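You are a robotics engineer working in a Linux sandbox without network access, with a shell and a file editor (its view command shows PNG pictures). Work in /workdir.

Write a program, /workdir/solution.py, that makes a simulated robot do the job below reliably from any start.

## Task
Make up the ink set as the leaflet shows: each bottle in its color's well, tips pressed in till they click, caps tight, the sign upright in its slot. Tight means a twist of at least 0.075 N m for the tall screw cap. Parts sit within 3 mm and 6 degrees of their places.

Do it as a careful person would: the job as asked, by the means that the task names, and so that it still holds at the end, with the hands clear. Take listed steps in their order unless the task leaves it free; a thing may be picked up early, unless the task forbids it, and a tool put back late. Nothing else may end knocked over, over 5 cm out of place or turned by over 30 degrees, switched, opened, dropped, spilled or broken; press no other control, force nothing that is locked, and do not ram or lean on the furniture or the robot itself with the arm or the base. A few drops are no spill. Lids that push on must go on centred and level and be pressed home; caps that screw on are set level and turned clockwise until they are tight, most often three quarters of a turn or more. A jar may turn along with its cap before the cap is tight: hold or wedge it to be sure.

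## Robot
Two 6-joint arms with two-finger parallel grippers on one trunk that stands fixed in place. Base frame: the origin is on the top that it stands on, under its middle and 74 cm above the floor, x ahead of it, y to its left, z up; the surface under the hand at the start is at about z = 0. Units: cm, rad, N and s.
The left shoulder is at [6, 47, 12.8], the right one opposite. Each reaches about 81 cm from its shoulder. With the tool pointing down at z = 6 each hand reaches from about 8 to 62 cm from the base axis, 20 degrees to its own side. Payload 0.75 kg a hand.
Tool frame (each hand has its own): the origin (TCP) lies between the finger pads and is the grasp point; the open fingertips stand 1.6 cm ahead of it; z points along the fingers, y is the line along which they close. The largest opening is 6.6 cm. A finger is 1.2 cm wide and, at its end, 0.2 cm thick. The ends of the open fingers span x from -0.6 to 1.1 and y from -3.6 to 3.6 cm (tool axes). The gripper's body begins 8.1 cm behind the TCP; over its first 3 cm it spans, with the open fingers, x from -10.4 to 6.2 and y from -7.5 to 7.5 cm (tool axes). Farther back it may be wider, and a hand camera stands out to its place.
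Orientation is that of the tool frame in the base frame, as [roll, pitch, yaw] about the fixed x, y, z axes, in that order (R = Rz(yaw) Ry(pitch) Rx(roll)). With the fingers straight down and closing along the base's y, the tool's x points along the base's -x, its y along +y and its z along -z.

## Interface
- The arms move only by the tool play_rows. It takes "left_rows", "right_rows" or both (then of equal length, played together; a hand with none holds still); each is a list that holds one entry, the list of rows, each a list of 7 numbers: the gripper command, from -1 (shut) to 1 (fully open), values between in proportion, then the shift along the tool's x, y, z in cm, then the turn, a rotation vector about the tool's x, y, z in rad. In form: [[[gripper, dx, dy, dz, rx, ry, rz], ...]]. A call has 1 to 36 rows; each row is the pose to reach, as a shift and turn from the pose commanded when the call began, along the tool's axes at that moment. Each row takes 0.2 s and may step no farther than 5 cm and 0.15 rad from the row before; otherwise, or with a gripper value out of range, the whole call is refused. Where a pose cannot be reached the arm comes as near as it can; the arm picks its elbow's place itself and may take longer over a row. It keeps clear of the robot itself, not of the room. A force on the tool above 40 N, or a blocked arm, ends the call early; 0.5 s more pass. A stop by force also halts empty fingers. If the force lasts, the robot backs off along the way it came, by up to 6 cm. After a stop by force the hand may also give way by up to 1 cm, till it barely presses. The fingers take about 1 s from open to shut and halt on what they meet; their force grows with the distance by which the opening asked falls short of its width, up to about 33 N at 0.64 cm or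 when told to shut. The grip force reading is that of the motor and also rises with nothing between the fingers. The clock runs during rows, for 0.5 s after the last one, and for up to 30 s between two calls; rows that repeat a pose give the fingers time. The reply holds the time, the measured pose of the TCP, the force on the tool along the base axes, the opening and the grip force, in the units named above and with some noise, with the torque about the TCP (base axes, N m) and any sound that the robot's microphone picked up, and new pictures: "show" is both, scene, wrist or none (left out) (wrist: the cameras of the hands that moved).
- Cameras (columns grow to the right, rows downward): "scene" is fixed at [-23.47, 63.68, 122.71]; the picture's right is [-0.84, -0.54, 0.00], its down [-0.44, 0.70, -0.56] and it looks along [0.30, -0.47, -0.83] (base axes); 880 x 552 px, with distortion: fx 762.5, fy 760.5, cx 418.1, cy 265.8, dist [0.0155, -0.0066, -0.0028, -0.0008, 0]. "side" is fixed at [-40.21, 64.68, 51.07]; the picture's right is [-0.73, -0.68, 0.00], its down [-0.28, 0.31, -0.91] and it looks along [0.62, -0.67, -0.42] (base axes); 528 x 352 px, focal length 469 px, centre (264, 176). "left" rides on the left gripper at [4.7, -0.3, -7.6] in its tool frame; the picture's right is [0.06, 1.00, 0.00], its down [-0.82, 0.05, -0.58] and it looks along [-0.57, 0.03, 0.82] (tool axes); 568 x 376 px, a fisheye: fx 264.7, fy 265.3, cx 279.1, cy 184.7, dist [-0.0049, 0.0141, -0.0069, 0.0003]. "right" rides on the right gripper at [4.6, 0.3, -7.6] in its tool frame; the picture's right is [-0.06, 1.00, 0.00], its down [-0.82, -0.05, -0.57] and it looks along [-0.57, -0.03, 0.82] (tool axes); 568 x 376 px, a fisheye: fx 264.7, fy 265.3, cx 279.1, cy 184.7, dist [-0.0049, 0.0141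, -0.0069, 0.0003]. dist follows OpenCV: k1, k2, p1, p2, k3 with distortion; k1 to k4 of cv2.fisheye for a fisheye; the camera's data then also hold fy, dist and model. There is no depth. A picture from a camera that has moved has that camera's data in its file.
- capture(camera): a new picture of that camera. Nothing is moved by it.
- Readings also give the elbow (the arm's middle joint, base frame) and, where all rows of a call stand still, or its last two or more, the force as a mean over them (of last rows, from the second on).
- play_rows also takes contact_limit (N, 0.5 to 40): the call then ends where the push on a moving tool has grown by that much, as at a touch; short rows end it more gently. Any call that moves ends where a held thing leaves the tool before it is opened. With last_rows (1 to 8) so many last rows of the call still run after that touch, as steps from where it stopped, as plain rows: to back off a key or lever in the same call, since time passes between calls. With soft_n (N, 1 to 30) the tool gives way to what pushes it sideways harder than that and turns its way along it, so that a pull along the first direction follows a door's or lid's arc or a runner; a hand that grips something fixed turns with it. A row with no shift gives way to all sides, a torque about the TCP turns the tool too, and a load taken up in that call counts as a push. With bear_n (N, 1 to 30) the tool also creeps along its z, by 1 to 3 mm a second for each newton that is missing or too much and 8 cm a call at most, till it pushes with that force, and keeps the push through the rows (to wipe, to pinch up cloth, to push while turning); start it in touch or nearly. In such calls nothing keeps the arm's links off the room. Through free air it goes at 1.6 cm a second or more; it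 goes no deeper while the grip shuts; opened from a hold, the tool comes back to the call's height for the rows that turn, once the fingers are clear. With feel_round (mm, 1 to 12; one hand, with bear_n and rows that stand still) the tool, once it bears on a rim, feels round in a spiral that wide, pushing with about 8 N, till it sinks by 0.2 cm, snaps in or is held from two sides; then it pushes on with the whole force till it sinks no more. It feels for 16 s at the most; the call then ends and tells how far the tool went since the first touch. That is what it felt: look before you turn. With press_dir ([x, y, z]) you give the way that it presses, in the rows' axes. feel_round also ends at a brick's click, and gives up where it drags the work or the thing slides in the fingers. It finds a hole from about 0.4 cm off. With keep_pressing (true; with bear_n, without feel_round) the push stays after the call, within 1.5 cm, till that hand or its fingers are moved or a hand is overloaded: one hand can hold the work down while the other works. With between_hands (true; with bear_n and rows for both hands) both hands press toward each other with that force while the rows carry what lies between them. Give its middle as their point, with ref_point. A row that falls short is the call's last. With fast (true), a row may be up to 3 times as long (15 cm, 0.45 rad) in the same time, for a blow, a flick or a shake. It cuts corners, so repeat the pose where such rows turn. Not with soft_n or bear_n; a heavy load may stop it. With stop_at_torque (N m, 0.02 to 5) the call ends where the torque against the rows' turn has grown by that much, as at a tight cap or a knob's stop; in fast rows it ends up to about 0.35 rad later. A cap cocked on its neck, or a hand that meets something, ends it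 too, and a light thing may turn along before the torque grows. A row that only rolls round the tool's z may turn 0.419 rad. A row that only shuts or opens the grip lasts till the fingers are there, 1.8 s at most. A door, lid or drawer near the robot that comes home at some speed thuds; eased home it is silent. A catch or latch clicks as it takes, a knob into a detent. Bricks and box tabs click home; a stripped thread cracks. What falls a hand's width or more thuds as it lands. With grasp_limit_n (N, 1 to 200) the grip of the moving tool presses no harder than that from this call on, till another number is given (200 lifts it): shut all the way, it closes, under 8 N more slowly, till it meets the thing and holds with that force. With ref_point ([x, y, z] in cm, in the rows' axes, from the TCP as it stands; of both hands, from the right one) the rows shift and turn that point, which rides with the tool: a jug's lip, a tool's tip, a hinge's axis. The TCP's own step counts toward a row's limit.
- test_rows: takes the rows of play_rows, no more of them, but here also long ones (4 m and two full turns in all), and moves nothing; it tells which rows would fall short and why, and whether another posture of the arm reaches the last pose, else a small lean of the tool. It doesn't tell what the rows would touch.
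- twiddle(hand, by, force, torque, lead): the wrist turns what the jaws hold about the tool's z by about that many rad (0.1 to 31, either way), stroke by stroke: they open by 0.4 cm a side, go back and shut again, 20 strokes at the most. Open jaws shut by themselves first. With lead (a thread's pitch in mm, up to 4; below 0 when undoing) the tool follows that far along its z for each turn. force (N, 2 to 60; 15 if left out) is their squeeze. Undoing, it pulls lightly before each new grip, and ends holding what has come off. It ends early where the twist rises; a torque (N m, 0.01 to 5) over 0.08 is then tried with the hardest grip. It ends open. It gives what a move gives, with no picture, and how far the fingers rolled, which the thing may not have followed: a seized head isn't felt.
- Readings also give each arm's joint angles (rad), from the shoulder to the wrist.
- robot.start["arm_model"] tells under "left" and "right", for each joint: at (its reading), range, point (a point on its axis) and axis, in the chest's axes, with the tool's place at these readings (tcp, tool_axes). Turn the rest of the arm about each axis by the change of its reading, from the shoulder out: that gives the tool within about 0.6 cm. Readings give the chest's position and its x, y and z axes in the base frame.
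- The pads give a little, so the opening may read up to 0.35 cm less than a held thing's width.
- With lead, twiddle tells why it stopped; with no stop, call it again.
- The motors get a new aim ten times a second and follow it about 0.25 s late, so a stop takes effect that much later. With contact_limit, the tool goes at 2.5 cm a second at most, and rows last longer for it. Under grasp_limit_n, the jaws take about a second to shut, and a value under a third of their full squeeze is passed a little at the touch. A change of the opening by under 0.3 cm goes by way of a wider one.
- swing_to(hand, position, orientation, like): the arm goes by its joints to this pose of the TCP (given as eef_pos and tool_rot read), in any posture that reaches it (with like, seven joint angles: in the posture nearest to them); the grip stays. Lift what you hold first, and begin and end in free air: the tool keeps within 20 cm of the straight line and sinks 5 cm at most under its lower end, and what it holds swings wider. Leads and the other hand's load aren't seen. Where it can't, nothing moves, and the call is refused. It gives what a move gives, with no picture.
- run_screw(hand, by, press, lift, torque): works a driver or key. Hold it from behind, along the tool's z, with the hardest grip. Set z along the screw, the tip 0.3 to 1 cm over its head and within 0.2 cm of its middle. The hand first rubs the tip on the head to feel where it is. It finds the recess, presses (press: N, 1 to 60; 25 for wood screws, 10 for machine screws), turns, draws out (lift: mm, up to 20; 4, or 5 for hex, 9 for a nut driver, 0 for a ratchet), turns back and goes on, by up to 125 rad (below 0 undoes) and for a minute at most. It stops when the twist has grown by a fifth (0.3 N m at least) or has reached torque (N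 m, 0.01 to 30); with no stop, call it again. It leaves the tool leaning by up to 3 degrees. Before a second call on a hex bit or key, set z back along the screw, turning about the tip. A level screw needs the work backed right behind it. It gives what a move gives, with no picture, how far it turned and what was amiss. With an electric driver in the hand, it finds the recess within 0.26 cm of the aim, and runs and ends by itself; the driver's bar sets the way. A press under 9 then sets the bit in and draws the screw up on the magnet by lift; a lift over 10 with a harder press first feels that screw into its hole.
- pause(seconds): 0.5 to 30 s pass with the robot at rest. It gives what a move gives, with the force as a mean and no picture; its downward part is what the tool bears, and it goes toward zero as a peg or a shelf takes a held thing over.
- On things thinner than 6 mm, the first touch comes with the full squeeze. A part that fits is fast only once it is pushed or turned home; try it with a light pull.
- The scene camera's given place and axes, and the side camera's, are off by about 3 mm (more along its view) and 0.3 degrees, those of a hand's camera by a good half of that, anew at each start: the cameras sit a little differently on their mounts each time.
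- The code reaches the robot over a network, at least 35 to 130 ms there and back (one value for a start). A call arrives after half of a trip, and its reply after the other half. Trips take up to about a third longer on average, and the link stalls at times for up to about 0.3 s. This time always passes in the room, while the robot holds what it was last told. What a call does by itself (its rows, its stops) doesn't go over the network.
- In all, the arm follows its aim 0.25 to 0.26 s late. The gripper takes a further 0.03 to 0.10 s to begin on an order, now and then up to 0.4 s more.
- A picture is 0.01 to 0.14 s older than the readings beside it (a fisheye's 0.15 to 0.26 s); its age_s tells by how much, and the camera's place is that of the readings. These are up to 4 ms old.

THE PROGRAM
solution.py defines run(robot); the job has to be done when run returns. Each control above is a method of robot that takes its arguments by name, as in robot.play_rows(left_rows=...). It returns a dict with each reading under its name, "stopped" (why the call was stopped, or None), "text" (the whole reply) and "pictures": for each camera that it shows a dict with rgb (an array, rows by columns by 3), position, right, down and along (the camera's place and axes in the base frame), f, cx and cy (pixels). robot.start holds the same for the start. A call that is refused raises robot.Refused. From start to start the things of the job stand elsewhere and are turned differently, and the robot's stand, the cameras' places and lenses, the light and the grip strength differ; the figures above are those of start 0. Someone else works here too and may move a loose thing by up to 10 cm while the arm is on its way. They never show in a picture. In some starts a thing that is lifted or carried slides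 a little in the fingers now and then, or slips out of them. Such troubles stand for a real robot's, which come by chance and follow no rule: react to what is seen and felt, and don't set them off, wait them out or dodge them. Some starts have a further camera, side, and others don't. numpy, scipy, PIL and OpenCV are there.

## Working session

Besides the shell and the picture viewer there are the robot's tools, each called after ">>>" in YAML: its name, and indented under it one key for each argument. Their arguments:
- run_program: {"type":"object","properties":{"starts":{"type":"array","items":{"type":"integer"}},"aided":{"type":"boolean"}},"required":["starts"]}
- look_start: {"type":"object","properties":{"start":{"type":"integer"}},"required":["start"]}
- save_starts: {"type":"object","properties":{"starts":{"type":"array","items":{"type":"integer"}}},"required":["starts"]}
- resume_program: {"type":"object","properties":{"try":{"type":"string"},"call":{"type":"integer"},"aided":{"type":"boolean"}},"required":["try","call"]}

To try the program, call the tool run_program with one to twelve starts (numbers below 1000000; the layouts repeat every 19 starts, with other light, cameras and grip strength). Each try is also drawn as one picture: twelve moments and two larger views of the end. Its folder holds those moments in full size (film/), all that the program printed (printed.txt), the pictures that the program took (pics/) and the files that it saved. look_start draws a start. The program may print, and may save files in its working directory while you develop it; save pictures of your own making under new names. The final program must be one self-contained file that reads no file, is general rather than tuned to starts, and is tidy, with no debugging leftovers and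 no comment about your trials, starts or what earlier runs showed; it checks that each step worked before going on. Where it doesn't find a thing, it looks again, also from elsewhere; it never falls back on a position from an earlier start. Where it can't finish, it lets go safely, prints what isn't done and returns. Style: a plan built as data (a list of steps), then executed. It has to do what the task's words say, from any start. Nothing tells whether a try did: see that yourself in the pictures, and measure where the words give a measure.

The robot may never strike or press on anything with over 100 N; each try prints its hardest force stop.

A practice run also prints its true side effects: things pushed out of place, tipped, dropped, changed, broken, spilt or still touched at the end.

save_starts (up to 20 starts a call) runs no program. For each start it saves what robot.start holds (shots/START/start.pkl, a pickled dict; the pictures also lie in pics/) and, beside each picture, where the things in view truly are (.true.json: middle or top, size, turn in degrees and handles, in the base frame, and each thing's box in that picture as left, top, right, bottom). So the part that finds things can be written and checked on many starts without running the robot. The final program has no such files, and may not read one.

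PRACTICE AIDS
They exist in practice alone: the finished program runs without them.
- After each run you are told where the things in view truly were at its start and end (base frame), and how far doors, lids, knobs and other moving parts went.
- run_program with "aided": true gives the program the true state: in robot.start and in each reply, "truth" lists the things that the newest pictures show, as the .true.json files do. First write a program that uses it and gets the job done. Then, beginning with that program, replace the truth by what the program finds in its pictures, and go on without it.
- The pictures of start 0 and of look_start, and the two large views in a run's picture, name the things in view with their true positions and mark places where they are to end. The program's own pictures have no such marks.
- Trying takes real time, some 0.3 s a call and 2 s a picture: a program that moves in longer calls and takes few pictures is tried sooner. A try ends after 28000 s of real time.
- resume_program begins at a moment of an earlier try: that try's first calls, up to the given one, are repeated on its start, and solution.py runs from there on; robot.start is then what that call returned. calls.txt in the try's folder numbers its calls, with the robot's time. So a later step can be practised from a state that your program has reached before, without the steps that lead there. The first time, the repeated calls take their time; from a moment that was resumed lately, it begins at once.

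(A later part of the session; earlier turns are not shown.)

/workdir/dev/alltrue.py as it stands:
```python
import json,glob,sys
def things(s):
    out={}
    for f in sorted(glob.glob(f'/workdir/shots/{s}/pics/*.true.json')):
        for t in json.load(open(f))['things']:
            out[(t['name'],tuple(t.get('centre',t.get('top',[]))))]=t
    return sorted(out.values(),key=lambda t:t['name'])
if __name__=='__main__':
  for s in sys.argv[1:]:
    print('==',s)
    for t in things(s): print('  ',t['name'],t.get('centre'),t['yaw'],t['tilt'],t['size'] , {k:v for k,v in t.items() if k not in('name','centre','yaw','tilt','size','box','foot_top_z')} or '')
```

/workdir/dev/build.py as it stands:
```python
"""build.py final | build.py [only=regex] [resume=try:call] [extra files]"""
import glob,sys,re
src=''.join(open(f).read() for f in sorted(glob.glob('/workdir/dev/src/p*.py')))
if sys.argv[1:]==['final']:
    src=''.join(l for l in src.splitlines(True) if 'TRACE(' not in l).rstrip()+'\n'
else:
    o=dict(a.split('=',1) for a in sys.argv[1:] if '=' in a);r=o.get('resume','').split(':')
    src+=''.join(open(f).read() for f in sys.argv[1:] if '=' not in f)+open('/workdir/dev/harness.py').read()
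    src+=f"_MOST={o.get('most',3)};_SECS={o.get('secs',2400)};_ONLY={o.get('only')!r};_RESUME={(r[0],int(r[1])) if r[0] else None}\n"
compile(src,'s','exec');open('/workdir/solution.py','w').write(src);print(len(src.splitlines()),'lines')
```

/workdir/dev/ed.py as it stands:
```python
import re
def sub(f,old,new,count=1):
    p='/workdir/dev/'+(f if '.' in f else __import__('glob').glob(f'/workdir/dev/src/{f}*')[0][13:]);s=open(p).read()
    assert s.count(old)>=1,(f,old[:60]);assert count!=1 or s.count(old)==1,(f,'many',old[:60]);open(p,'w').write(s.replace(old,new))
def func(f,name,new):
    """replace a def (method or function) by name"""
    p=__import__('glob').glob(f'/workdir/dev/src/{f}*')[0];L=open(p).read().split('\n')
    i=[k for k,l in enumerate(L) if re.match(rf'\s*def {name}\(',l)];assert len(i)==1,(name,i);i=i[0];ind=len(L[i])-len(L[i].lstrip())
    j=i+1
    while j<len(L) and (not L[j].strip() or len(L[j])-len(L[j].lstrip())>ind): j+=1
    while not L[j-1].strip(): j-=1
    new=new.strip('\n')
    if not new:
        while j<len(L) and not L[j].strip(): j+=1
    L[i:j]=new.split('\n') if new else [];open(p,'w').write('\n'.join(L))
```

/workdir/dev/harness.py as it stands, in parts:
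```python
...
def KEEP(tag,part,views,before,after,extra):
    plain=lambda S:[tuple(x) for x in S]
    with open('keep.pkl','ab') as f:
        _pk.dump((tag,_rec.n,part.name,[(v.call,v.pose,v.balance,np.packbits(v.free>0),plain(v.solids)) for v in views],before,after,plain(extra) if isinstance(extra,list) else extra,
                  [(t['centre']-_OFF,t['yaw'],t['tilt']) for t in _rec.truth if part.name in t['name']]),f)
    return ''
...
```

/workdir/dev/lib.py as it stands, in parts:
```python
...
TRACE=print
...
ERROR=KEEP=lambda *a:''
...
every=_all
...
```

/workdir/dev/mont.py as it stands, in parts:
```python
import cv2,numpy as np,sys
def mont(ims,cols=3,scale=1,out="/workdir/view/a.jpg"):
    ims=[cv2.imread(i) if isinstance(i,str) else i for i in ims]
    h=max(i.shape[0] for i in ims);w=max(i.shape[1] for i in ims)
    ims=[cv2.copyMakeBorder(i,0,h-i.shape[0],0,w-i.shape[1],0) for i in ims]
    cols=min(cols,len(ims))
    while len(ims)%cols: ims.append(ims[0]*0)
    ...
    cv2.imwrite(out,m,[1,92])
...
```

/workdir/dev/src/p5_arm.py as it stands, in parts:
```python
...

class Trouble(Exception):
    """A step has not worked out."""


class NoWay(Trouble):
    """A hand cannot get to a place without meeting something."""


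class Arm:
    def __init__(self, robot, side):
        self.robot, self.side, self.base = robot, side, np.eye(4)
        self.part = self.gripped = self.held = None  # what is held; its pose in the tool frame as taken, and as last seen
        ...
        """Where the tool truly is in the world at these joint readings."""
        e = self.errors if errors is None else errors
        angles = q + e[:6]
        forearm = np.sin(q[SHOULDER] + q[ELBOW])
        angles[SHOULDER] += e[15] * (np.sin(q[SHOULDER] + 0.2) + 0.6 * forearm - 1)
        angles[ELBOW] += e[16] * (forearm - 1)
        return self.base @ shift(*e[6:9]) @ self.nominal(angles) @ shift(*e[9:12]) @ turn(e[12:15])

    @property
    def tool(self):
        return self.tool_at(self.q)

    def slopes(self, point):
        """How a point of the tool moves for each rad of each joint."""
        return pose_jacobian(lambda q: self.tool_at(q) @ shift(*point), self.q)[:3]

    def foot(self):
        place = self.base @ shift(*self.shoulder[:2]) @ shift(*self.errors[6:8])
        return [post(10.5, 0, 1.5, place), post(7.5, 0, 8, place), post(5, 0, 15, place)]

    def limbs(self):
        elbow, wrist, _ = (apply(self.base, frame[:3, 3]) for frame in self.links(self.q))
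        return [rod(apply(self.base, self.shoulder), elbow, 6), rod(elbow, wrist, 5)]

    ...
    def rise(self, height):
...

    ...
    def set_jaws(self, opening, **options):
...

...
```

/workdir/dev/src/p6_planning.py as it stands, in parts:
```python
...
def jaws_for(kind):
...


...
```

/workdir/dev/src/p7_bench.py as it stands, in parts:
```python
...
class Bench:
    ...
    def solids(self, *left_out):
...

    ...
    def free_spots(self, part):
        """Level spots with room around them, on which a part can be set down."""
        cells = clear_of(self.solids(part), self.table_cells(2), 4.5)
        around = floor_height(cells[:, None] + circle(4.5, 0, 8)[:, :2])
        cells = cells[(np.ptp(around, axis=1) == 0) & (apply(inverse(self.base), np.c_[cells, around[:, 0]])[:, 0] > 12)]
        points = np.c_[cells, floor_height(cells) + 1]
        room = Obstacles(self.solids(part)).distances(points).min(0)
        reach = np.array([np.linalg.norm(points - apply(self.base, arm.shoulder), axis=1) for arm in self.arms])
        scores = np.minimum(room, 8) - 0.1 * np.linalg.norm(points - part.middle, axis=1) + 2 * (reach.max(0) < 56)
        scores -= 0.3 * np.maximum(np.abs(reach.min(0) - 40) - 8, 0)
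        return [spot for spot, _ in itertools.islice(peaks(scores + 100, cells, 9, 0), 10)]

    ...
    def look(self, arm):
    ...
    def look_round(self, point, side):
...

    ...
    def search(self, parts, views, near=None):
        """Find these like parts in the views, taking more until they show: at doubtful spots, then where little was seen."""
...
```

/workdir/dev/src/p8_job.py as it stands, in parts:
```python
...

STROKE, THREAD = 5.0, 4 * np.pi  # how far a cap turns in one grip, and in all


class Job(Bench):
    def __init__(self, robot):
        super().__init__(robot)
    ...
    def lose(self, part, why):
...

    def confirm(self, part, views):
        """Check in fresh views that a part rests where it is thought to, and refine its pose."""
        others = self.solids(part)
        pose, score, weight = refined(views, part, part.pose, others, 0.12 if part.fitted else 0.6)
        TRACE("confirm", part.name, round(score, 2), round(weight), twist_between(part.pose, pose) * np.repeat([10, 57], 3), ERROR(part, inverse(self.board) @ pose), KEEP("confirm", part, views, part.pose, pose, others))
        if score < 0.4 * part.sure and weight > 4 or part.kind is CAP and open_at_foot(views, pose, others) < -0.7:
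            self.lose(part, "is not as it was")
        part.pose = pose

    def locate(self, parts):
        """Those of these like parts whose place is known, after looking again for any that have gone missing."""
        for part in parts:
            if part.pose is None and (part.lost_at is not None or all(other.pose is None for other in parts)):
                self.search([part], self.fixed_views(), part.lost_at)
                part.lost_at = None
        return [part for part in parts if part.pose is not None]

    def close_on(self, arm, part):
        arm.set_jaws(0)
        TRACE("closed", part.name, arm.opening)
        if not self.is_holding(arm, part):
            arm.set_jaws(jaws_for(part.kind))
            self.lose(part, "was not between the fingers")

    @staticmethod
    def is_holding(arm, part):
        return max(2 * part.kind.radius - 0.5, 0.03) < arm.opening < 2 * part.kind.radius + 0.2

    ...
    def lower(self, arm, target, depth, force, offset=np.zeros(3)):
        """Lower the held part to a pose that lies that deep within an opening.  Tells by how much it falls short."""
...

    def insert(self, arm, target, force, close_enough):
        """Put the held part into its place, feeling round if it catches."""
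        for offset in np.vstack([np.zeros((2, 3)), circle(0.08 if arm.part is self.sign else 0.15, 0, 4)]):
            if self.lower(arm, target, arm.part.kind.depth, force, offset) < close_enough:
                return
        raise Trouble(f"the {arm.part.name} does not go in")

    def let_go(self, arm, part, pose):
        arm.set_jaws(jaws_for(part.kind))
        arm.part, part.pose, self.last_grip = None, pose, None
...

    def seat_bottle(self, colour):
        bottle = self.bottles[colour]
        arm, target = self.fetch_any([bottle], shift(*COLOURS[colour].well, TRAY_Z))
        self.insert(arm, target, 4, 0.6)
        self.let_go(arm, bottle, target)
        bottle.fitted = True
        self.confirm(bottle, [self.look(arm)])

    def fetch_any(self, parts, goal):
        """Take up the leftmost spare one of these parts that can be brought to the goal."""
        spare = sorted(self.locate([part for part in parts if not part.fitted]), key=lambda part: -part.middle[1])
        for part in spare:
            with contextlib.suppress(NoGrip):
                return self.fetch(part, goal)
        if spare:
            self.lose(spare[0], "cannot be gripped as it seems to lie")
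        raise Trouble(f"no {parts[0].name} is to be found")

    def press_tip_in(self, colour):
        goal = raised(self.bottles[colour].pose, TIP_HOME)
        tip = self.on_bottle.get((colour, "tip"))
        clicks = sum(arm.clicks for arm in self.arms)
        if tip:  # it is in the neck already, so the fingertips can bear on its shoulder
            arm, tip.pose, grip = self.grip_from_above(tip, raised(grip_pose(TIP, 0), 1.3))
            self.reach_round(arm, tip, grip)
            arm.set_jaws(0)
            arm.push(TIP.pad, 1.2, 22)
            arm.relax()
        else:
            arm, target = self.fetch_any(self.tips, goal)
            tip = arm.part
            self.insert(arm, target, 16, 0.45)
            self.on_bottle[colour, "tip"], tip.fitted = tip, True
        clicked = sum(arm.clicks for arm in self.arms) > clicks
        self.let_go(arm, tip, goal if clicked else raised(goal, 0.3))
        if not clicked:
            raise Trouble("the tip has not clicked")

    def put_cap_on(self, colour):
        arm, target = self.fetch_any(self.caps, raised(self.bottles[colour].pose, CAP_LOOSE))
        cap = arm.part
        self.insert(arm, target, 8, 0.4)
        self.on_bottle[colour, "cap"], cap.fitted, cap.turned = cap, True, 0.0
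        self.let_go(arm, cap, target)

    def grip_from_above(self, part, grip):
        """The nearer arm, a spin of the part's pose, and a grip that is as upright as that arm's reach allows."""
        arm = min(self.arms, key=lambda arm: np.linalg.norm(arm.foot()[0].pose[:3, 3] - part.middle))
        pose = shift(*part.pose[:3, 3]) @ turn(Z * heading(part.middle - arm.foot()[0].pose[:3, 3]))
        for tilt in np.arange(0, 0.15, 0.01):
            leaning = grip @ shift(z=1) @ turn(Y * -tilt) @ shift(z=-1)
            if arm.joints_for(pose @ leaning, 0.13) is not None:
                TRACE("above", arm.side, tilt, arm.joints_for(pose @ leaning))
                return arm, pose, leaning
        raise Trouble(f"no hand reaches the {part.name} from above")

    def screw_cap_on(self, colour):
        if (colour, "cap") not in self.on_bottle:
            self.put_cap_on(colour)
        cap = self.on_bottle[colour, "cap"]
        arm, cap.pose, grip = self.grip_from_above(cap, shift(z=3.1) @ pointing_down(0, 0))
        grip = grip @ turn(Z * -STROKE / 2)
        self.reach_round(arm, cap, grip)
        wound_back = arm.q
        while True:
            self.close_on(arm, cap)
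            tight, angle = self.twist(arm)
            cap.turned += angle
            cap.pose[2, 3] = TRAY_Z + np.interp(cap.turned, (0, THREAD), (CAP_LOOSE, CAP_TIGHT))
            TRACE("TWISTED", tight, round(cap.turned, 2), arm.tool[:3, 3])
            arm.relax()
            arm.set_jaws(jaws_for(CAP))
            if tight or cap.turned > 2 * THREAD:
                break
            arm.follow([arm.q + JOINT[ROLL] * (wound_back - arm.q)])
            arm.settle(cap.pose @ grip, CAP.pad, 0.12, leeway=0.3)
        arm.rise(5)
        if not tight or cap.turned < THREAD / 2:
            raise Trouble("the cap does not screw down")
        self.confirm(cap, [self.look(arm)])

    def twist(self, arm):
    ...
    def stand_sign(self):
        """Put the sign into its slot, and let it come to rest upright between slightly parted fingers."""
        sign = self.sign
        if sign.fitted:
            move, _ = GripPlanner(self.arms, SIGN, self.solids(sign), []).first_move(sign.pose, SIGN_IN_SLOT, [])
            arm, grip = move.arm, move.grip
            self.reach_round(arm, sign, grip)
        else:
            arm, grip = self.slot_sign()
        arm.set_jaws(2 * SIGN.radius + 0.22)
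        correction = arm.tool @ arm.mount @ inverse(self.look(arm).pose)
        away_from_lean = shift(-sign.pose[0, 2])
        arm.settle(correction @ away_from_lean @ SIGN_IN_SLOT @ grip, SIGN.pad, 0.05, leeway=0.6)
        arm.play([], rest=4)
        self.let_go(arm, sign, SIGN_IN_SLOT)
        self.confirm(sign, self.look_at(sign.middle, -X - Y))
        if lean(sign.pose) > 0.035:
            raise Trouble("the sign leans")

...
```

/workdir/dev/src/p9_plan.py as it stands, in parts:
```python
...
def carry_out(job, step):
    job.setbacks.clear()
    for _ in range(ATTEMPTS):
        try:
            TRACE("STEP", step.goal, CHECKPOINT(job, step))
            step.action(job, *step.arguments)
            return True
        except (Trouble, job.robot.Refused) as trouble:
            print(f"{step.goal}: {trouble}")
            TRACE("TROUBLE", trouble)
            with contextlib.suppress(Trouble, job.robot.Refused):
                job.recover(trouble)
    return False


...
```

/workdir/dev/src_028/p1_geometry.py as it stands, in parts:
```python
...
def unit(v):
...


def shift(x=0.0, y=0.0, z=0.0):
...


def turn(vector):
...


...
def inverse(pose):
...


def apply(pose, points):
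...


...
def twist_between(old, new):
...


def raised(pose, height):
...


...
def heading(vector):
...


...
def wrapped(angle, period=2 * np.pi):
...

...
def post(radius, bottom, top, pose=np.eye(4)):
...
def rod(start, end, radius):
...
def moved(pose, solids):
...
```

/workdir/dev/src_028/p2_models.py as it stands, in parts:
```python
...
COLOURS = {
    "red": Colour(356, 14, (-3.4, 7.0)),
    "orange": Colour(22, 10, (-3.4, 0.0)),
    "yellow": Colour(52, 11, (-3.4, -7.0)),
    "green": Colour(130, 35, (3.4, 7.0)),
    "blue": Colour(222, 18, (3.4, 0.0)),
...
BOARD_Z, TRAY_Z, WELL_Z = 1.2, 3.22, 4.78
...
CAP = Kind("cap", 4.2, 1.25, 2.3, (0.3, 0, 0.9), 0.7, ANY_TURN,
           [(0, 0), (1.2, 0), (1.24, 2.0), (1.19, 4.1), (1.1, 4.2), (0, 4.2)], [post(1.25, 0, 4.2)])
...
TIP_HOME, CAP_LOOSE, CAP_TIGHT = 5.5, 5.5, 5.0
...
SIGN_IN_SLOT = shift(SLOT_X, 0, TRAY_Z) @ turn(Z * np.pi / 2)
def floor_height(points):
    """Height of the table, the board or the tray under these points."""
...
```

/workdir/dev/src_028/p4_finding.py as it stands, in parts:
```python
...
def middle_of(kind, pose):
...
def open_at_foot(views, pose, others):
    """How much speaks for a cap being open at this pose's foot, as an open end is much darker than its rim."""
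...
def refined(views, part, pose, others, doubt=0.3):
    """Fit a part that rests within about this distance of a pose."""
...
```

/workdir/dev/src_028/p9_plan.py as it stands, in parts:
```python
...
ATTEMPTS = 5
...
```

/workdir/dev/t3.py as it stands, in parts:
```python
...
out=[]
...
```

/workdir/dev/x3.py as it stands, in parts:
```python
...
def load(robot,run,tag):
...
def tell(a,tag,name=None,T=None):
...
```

View /workdir/view/a.jpg

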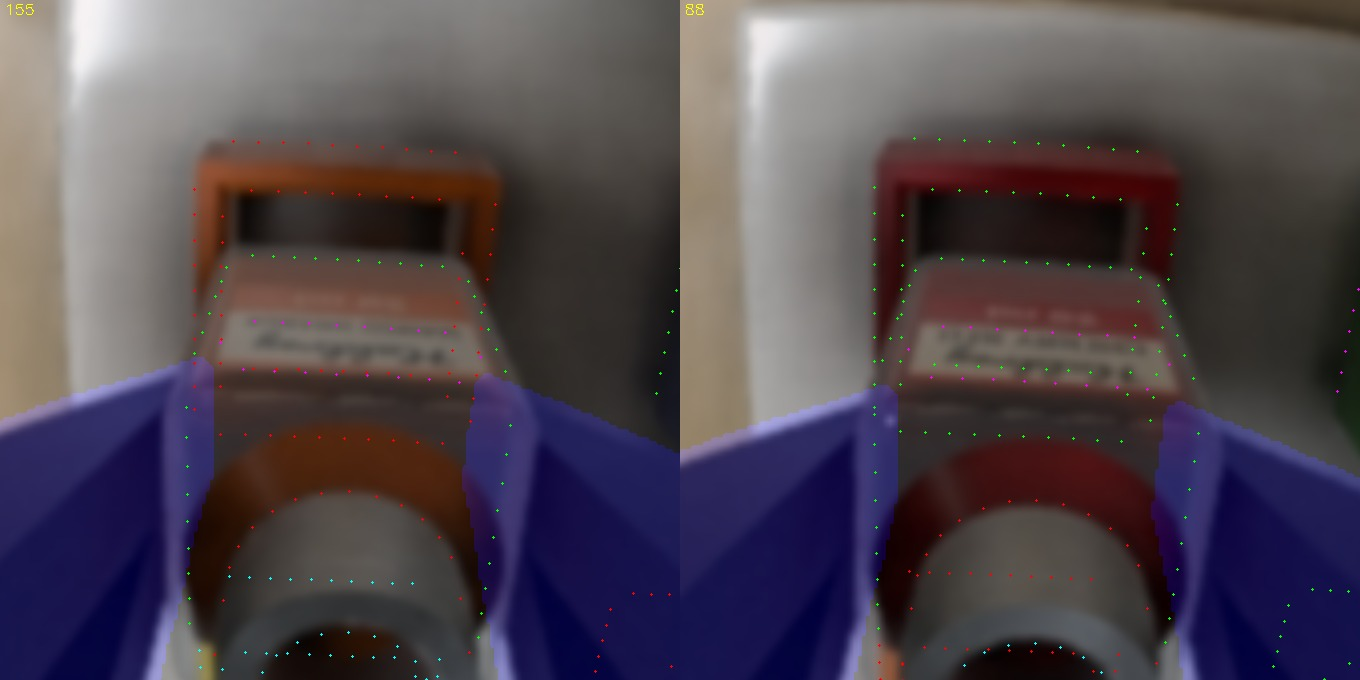

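```bash
cd /workdir/dev; cat > t22.py <<'EOF'
from lib import *
import re
np.set_printoptions(precision=1,suppress=True,sign=' ',floatmode='fixed')
num=lambda s:np.array(s.split(),float)
R=[]
for f in sorted(glob.glob(f'/workdir/runs/{sys.argv[1]}_*/trace.txt')):
    run=f.split('/')[-2];KP={n:(before,after,extra) for t,n,nm,vs,before,after,extra,truth in every(f'/workdir/runs/{run}/keep.pkl') if t=='inhand'};P=[]
    for l in open(f):
        if 'PICK' in l: side,tilt=re.search(r'(left|right) tilt (\S+)',l).groups();k=0;sl=0
        if ' inhand' in l: ih=l
        if 'SLID' in l: sl=1
        if ' push' in l: w=l.split();B=re.findall(r'\[([^\]]*)\]',l);P.append((float(w[3]),float(w[5]),num(B[2])))
        if 'LOWERED' in l:
            o,m=[num(x) for x in re.findall(r'\[([^\]]*)\]',l)[1:3]];e=re.findall(r'err\[([^\]]*)\]',ih);k+=1
            b,a,tool=KP[int(ih.split()[0][1:])]
            if not sl and e and floor_height(a[:2,3])==TRAY_Z and k==1:
                H=np.array([unit(tool[:2,0]),unit(tool[:2,1])]);path=[(m[2]+10*(P[-1][0]-s),m[:2]+d-P[-1][2]) for s,n,d in P]
                mid=np.mean([p for z,p in path if 2<z<12] or [path[-1][1]],0)
                R.append(dict(run=run[-2:],kind=[x for x in('bottle','tip','cap','sign') if x in l][0],side=side,tilt=int(tilt),H=H,e0=num(e[0]),e=num(e[-1]),mid=mid,ok=m[2]<4,z=m[2]))
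            P=[]
for kind in('bottle','tip','cap'):
  for nm,sel in(('left',lambda r:r['side']=='left'),('right',lambda r:r['side']=='right'),('t<0',lambda r:r['tilt']<-10),('t0',lambda r:abs(r['tilt'])<10),('t>0',lambda r:r['tilt']>10),
     *[(f'L x->{d}',lambda r,d=d:r['side']=='left' and abs(r['tilt'])<20 and r['H'][0]@d>.7) for d in((1,0),(0,1),(-1,0),(0,-1))]):
    S=[r for r in R if r['kind']==kind and sel(r)];G=[r for r in S if r['ok']]
    if G: print(kind,nm.ljust(12),len(G),'/',len(S),'world err',np.mean([r['e'] for r in S],0),'tool err',np.mean([r['H']@r['e'][:2] for r in S],0),'sd',np.std([r['H']@r['e'][:2] for r in S],0),'prior',np.mean([r['H']@r['e0'][:2] for r in S],0),'| mid world',np.mean([r['mid'] for r in G],0),'tool',np.mean([r['H']@r['mid'] for r in G],0))
EOF
python3 t22.py '028'
```

```text
bottle left         24 / 39 world err [ 0.0  0.2  0.6] tool err [ 0.3  0.1] sd [ 0.6  0.4] prior [ 0.3  0.1] | mid world [-0.3  0.9] tool [ 0.6 -0.3]
bottle right        5 / 5 world err [-0.3 -0.4  0.4] tool err [ 0.4  0.3] sd [ 0.8  0.4] prior [ 0.5  0.3] | mid world [-0.5 -0.5] tool [ 0.5  0.5]
bottle t<0          2 / 5 world err [-0.2 -0.4  0.3] tool err [ 0.1  0.4] sd [ 0.4  0.2] prior [ 0.1  0.4] | mid world [-0.9  0.7] tool [-0.9 -0.7]
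bottle t0           22 / 32 world err [ 0.0  0.3  0.6] tool err [ 0.4  0.1] sd [ 0.6  0.4] prior [ 0.4  0.1] | mid world [-0.3  0.7] tool [ 0.7 -0.1]
bottle t>0          5 / 7 world err [-0.1 -0.2  0.4] tool err [ 0.0 -0.1] sd [ 0.7  0.5] prior [ 0.0 -0.1] | mid world [-0.3  0.4] tool [ 0.7 -0.1]
bottle L x->(0, 1)  21 / 31 world err [ 0.1  0.4  0.6] tool err [ 0.4  0.1] sd [ 0.5  0.4] prior [ 0.5  0.0] | mid world [-0.2  0.9] tool [ 0.8 -0.2]
bottle L x->(0, -1) 1 / 3 world err [-0.4 -0.3  0.8] tool err [ 0.3  0.4] sd [ 0.2  0.1] prior [ 0.2  0.4] | mid world [-0.3  1.2] tool [-1.2  0.3]
tip left         9 / 9 world err [ 0.2 -0.2 -0.0] tool err [-0.3  0.1] sd [ 0.5  0.4] prior [-0.3  0.0] | mid world [-0.3  0.1] tool [ 0.2 -0.2]
tip right        22 / 23 world err [-0.3 -0.2  0.0] tool err [ 0.2 -0.0] sd [ 0.5  0.5] prior [ 0.1  0.0] | mid world [-0.3 -0.3] tool [ 0.1  0.0]
tip t<0          3 / 4 world err [-0.5 -0.2  0.6] tool err [-0.2 -0.3] sd [ 0.3  0.5] prior [ 0.2 -0.2] | mid world [-0.8 -0.7] tool [-1.3  0.0]
tip t0           23 / 23 world err [-0.0 -0.2 -0.0] tool err [ 0.1  0.0] sd [ 0.5  0.5] prior [-0.1  0.0] | mid world [-0.3 -0.2] tool [ 0.3  0.0]
tip t>0          5 / 5 world err [-0.3 -0.5 -0.2] tool err [ 0.1  0.1] sd [ 0.8  0.4] prior [ 0.2  0.1] | mid world [-0.0 -0.2] tool [ 0.4 -0.4]
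tip L x->(0, 1)  9 / 9 world err [ 0.2 -0.2 -0.0] tool err [-0.3  0.1] sd [ 0.5  0.4] prior [-0.3  0.0] | mid world [-0.3  0.1] tool [ 0.2 -0.2]
tip L x->(-1, 0) 3 / 3 world err [ 0.6 -0.5 -0.1] tool err [-0.7  0.1] sd [ 0.4  0.1] prior [-0.6  0.1] | mid world [-0.1 -0.0] tool [ 0.1 -0.1]
cap left         4 / 4 world err [ 0.3  0.3 -0.1] tool err [ 0.1  0.4] sd [ 0.8  0.3] prior [ 0.3  0.4] | mid world [ 0.0  0.1] tool [ 0.1  0.1]
cap right        11 / 12 world err [-0.1  0.3 -0.5] tool err [-0.2  0.2] sd [ 0.5  0.6] prior [ 0.1  0.2] | mid world [-0.0 -0.5] tool [ 0.4 -0.2]
cap t0           9 / 10 world err [ 0.1  0.1 -0.2] tool err [ 0.1  0.2] sd [ 0.6  0.4] prior [ 0.3  0.2] | mid world [-0.2 -0.3] tool [ 0.5 -0.0]
cap t>0          6 / 6 world err [ 0.0  0.8 -0.6] tool err [-0.6  0.3] sd [ 0.4  0.7] prior [-0.1  0.3] | mid world [ 0.2 -0.4] tool [ 0.2 -0.3]
cap L x->(0, 1)  4 / 4 world err [ 0.3  0.3 -0.1] tool err [ 0.1  0.4] sd [ 0.8  0.3] prior [ 0.3  0.4] | mid world [ 0.0  0.1] tool [ 0.1  0.1]
cap L x->(-1, 0) 2 / 2 world err [ 0.5 -0.1 -0.5] tool err [-0.4  0.3] sd [ 0.8  0.4] prior [-0.2  0.3] | mid world [-0.2  0.1] tool [ 0.2 -0.1]
```

```bash
cd /workdir/dev; python3 - <<'EOF'
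from lib import *
import json
T=json.load(open(glob.glob('/workdir/shots/0/pics/*scene*.true.json')[0]))
T=T if isinstance(T,list) else T.get('things',T)
seen=set()
for t in T:
    k=t['name'].split()[-1]
    if k not in seen: seen.add(k);print({a:b for a,b in t.items() if a!='box'})
D=[]
for run in sorted(x.split('/')[-1] for x in glob.glob('/workdir/runs/02[78]_*')):
    for t,n,nm,vs,before,after,extra,truth in every(f'/workdir/runs/{run}/keep.pkl'):
        if t=='confirm' and 'bottle' in nm and floor_height(after[:2,3])==TRAY_Z and truth:
            w=np.array(COLOURS[nm.split()[0]].well);D.append([*(after[:2,3]-w)*10,np.degrees(wrapped(heading(after[:,0]),np.pi/2)),*(truth[0][0][:2]-w)*10,wrapped(truth[0][1],90)])
D=np.array(D);print(len(D),D.mean(0),D.std(0));print([dict(zip(*[x.tolist() for x in np.unique(D[:,i].round(),return_counts=True)])) for i in(3,4,5)])
EOF
grep -h "closed" ../runs/028_*/trace.txt | awk '{print $(NF-1),$NF}' | sort | uniq -c | awk '{printf "%s %s x%s; ",$2,$3,$1}'
```

```text
{'name': 'square red bottle', 'centre': [6.7, 27.1, 1.4], 'size': [2.8, 2.8, 6.2], 'yaw': -142.0, 'tilt': 90, 'foot_top_z': [0.0, 2.8]}
{'name': 'rainbow sign', 'centre': [43.7, 0.0, 7.5], 'size': [8.0, 0.3, 12.5], 'yaw': -90.0, 'tilt': 3, 'foot_top_z': [1.2, 13.7]}
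{'name': 'dropper tip', 'centre': [52.4, -30.7, 0.7], 'size': [1.5, 1.5, 3.2], 'yaw': -84.0, 'tilt': 90, 'foot_top_z': [-0.3, 1.8]}
{'name': 'tall screw cap', 'centre': [27.8, -35.3, 1.2], 'size': [2.5, 2.5, 4.2], 'yaw': 179.0, 'tilt': 89, 'foot_top_z': [-0.4, 2.8]}
70 [-0.101  0.304  0.08  -0.571  0.757 -0.143] [0.507 0.463 0.549 0.803 0.992 0.616]
[{-3.0: 1, -2.0: 11, -1.0: 15, 0.0: 43}, {0.0: 38, 1.0: 18, 2.0: 7, 3.0: 7}, {-2.0: 1, -1.0: 16, 0.0: 45, 1.0: 8}]
bottle 2.67 x6; bottle 2.68 x3; bottle 2.69 x20; bottle 2.7 x18; bottle 2.72 x1; bottle 2.73 x1; bottle 2.77 x1; cap 2.27 x3; cap 2.28 x6; cap 2.29 x3; cap 2.3 x14; cap 2.31 x6; cap 2.32 x1; cap 2.33 x11; cap 2.34 x9; cap 2.35 x9; cap 2.36 x8; cap 2.37 x14; cap 2.38 x33; cap 2.39 x9; cap 2.4 x16; sign 0.17 x1; sign 0.19 x3; sign 0.2 x1; tip 1.33 x3; tip 1.34 x10; tip 1.35 x3; tip 1.36 x13; tip 1.37 x3; tip 1.38 x10; 
```

```bash
cd /workdir/dev; cat > e17.py <<'EOF'
from ed import *
sub('p8','''STROKE, THREAD = 5.0, 4 * np.pi  # how far a cap turns in one grip, and in all
''','''STROKE, THREAD = 5.0, 4 * np.pi  # how far a cap turns in one grip, and in all

# Where a part feels for its opening, one try after another: cm toward the arm's foot, and across that.
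FEELERS = np.array([(0.05, 0, 0), (0.13, 0, 0), (-0.07, 0, 0), (0.05, 0.11, 0), (0.05, -0.11, 0), (-0.16, 0, 0)])
''')
func('p8','insert','''
    def insert(self, arm, target, force, close_enough):
        """Put the held part into its place, feeling round if it catches."""
        toward_foot = turn(Z * heading(arm.place - target[:3, 3]))
        for offset in apply(toward_foot, FEELERS) * (0.6 if arm.part is self.sign else 1):
            if self.lower(arm, target, arm.part.kind.depth, force, offset) < close_enough:
                return
        raise Trouble(f"the {arm.part.name} does not go in")
''')
sub('p5','''    def slopes(self, point):''','''    @property
    def place(self):
        return apply(self.base, self.shoulder + self.errors[6:9])

    def slopes(self, point):''')
sub('p5','''        place = self.base @ shift(*self.shoulder[:2]) @ shift(*self.errors[6:8])
        return [post(10.5, 0, 1.5, place), post(7.5, 0, 8, place), post(5, 0, 15, place)]
''','''        return moved(shift(*self.place[:2]), [post(10.5, 0, 1.5), post(7.5, 0, 8), post(5, 0, 15)])
''')
sub('p5','rod(apply(self.base, self.shoulder), elbow, 6)','rod(self.place, elbow, 6)')
sub('p7','apply(self.base, arm.shoulder)','arm.place')
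sub('p8','arm.foot()[0].pose[:3, 3]','arm.place',0)
func('p8','confirm','''
    def confirm(self, part, views):
        """Check in fresh views that a part rests where it is thought to, and refine its pose.

        Whether a tip or a cap still sits on its bottle is left for the fingers to tell.
        """
        others = self.solids(part)
        pose, score, weight = refined(views, part, part.pose, others, 0.12 if part.fitted else 0.6)
        TRACE("confirm", part.name, round(score, 2), round(weight), twist_between(part.pose, pose) * np.repeat([10, 57], 3), ERROR(part, inverse(self.board) @ pose), KEEP("confirm", part, views, part.pose, pose, others))
        is_absent = score < 0.4 * part.sure and weight > 4
        if not is_absent and (part.kind is not CAP or open_at_foot(views, pose, others) > -0.7):
            part.pose = pose
        elif part not in self.on_bottle.values():
            self.lose(part, "is not as it was")

    def found_at_goal(self, parts, goal):
        """One of these parts that went missing close to the goal, if it turns out to sit there."""
        for part in parts:
            if part.lost_at is not None and np.linalg.norm(part.lost_at[:2] - goal[:2, 3]) < 4:
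                views = self.look_round(middle_of(part.kind, goal), Y)
                pose, score, weight = refined(views, part, goal, self.solids(), 0.12)
                TRACE("at goal", part.name, round(score, 2), round(weight), KEEP("goal", part, views, goal, pose, self.solids()))
                if score > 0.7 * part.sure and weight > 8:
                    part.pose, part.lost_at, part.fitted = pose, None, True
                    return part
        return None
''')
func('p8','seat_bottle','''
    def seat_bottle(self, colour):
        bottle, goal = self.bottles[colour], shift(*COLOURS[colour].well, TRAY_Z)
        if bottle.fitted or self.found_at_goal([bottle], goal):
            return
        arm, target = self.fetch_any([bottle], goal)
        self.insert(arm, target, 4, 0.6)
        self.let_go(arm, bottle, target, fitted=True)
        self.confirm(bottle, [self.look(arm)])
''')
func('p8','let_go','''
    def let_go(self, arm, part, pose, fitted=False):
        arm.set_jaws(jaws_for(part.kind))
        arm.part, part.pose, part.fitted, self.last_grip = None, pose, fitted, None
        arm.rise(part.kind.height - part.kind.grip + 3)
''')
sub('p8','''        tip = self.on_bottle.get((colour, "tip"))
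        clicks''','''        tip = self.on_bottle.get((colour, "tip")) or self.found_at_goal(self.tips, raised(goal, 0.3))
        clicks''')
sub('p8','''so the fingertips can bear on its shoulder
''','''so the fingertips can bear on its shoulder
            self.on_bottle[colour, "tip"] = tip
''')
sub('p8','''            self.on_bottle[colour, "tip"], tip.fitted = tip, True
''','''            self.on_bottle[colour, "tip"] = tip
''')
sub('p8','goal if clicked else raised(goal, 0.3))','goal if clicked else raised(goal, 0.3), fitted=True)')
func('p8','put_cap_on','''
    def put_cap_on(self, colour):
        goal = raised(self.bottles[colour].pose, CAP_LOOSE)
        cap = self.found_at_goal(self.caps, goal)
        if cap:
            self.on_bottle[colour, "cap"] = cap
            return
        arm, target = self.fetch_any(self.caps, goal)
        self.insert(arm, target, 8, 0.4)
        self.on_bottle[colour, "cap"], arm.part.turned = arm.part, 0.0
        self.let_go(arm, arm.part, target, fitted=True)
''')
sub('p8','''            raise Trouble("the cap does not screw down")
        self.confirm(cap, [self.look(arm)])
''','''            raise Trouble("the cap does not screw down")
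''')
sub('p8','self.let_go(arm, sign, SIGN_IN_SLOT)','self.let_go(arm, sign, SIGN_IN_SLOT, fitted=True)')
sub('p8','raise Trouble(f"no {parts[0].name} is to be found")','raise Missing(f"no {parts[0].name} is to be found")')
sub('p5','''class Trouble(Exception):
    """A step has not worked out."""
''','''class Trouble(Exception):
    """A step has not worked out."""

    attempts_used = 1


class Missing(Trouble):
    """A search of the whole table has not turned a part up."""

    attempts_used = 4
''')
sub('p9','''    job.setbacks.clear()
    for _ in range(ATTEMPTS):
''','''    job.setbacks, attempts = [], 0
    while attempts < ATTEMPTS:
''')
sub('p9','''            TRACE("TROUBLE", trouble)
''','''            TRACE("TROUBLE", trouble)
            attempts += getattr(trouble, "attempts_used", 1)
''')
EOF
python3 e17.py; python3 build.py most=10 secs=3000; cat t3.py; (python3 t3.py 0 > o0.txt 2>&1 &  python3 t3.py 1 > o1.txt 2>&1; wait); tail -n 12 o0.txt o1.txt | cut -c1-200
```

```text
1877 lines
from lib import *
cv2.setNumThreads(1)
out=[]
for r in SURVEYS[int(sys.argv[1])::2]:
    b,T=cached_bench(r);t0=time.time();txt=r+'\n'
    for grp in [[p] for p in b.bottles.values()]+[b.caps,b.tips]:
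        p=grp[0];others=b.solids();cells=clear_of(others,b.table_cells(.4),.35);todo=list(grp);S=[];txt+=' '+p.name[:3]+':'
        for spot,blob in itertools.islice(peaks(blob_scores(b.views,p,cells,others),cells,2.5,.02),2*len(grp)+1):
            S.append((examine(b.views,p,spot,others),blob))
        n=0
        for s,blob in sorted(S,key=lambda x:-x[0].score-x[1]/2):
            m=middle_of(p.kind,s.pose)
            if Obstacles(b.solids()).clearance(m[None])<.6*p.kind.radius: continue
            d,t=min(((np.linalg.norm(t[1]-m),t) for t in T if p.name in t[0]),key=lambda x:x[0],default=(9,None))
            if todo: todo.pop().pose=s.pose
            n+=1
            if n<=len(grp)+2 and n>len(grp)-3: txt+=f" {s.score*100+blob*50:.0f}{'UL'[lean(s.pose)>1]}{'*' if d<.35 else '~' if d<2.5 else ''}{'w' if s.weight<16 else ''}"
        txt+='\n' if p.name=='purple bottle' else ''
    print(txt,round(time.time()-t0),'s')
==> o0.txt <==
020_start28
 red: 62U* ora: 93U* yel: 74U* gre: 59U* blu: 14U pur: 61U*
 cap: 87U* 85U* 83U* 35Uw 33L tip: 59L* 48U 47U* 41Lw 30L 42 s
020_start32
 red: 68U* ora: 73U* yel: 75U* gre: 66U* blu: 71L*w 17U pur: 63U*
 cap: 86U 86U* 80U* 44Lw 40L tip: 58U 57U* 52U* 33Lw 31L 35 s
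021_start0
 red: 82L* 24U ora: 89U* yel: 70U* gre: 60U* blu: 67U* pur:
 cap: 89U 82L* 77L* 64Uw 40U tip: 54L* 48U* 46U* 29L 28L 53 s
021_start8
 red: 77U* ora: 77U* yel: 80U* gre: 64U* blu: 66U* pur: 65U*
 cap: 88U* 81U 77U* 41Lw 37Lw tip: 53U* 49U* 43U* 31L 27L 50 s

==> o1.txt <==
020_start26
 red: 64U* 13L ora: 93U* yel: 82U* gre: 63U* blu: 75U* pur: 58U*
 cap: 88U* 86U 84U* 40Lw 37Lw tip: 50U 48Uw 44U* 42U* 28L 46 s
020_start29
 red: 74U* ora: 91U* yel: 68U* gre: 64U* blu: 64U* 23U 18U pur: 59U*
 cap: 91L* 90L* 85U 34Lw 33Lw tip: 53U 45U* 43U* 32Uw 26L 40 s
020_start37
 red: 75L* 20U ora: 63L* yel: 69L* gre: 60U* blu: 60U* pur: 65U*
 cap: 82L* 80U* tip: 65U* 57U* 53U* 32L 29U 35 s
021_start3
 red: 73U* ora: 83U* yel: 78U* gre: 58L* blu: 65U* pur: 67L*
 cap: 90U* 90U* 80U 33Uw tip: 40U* 38U* 34U* 30L 29L 56 s
```

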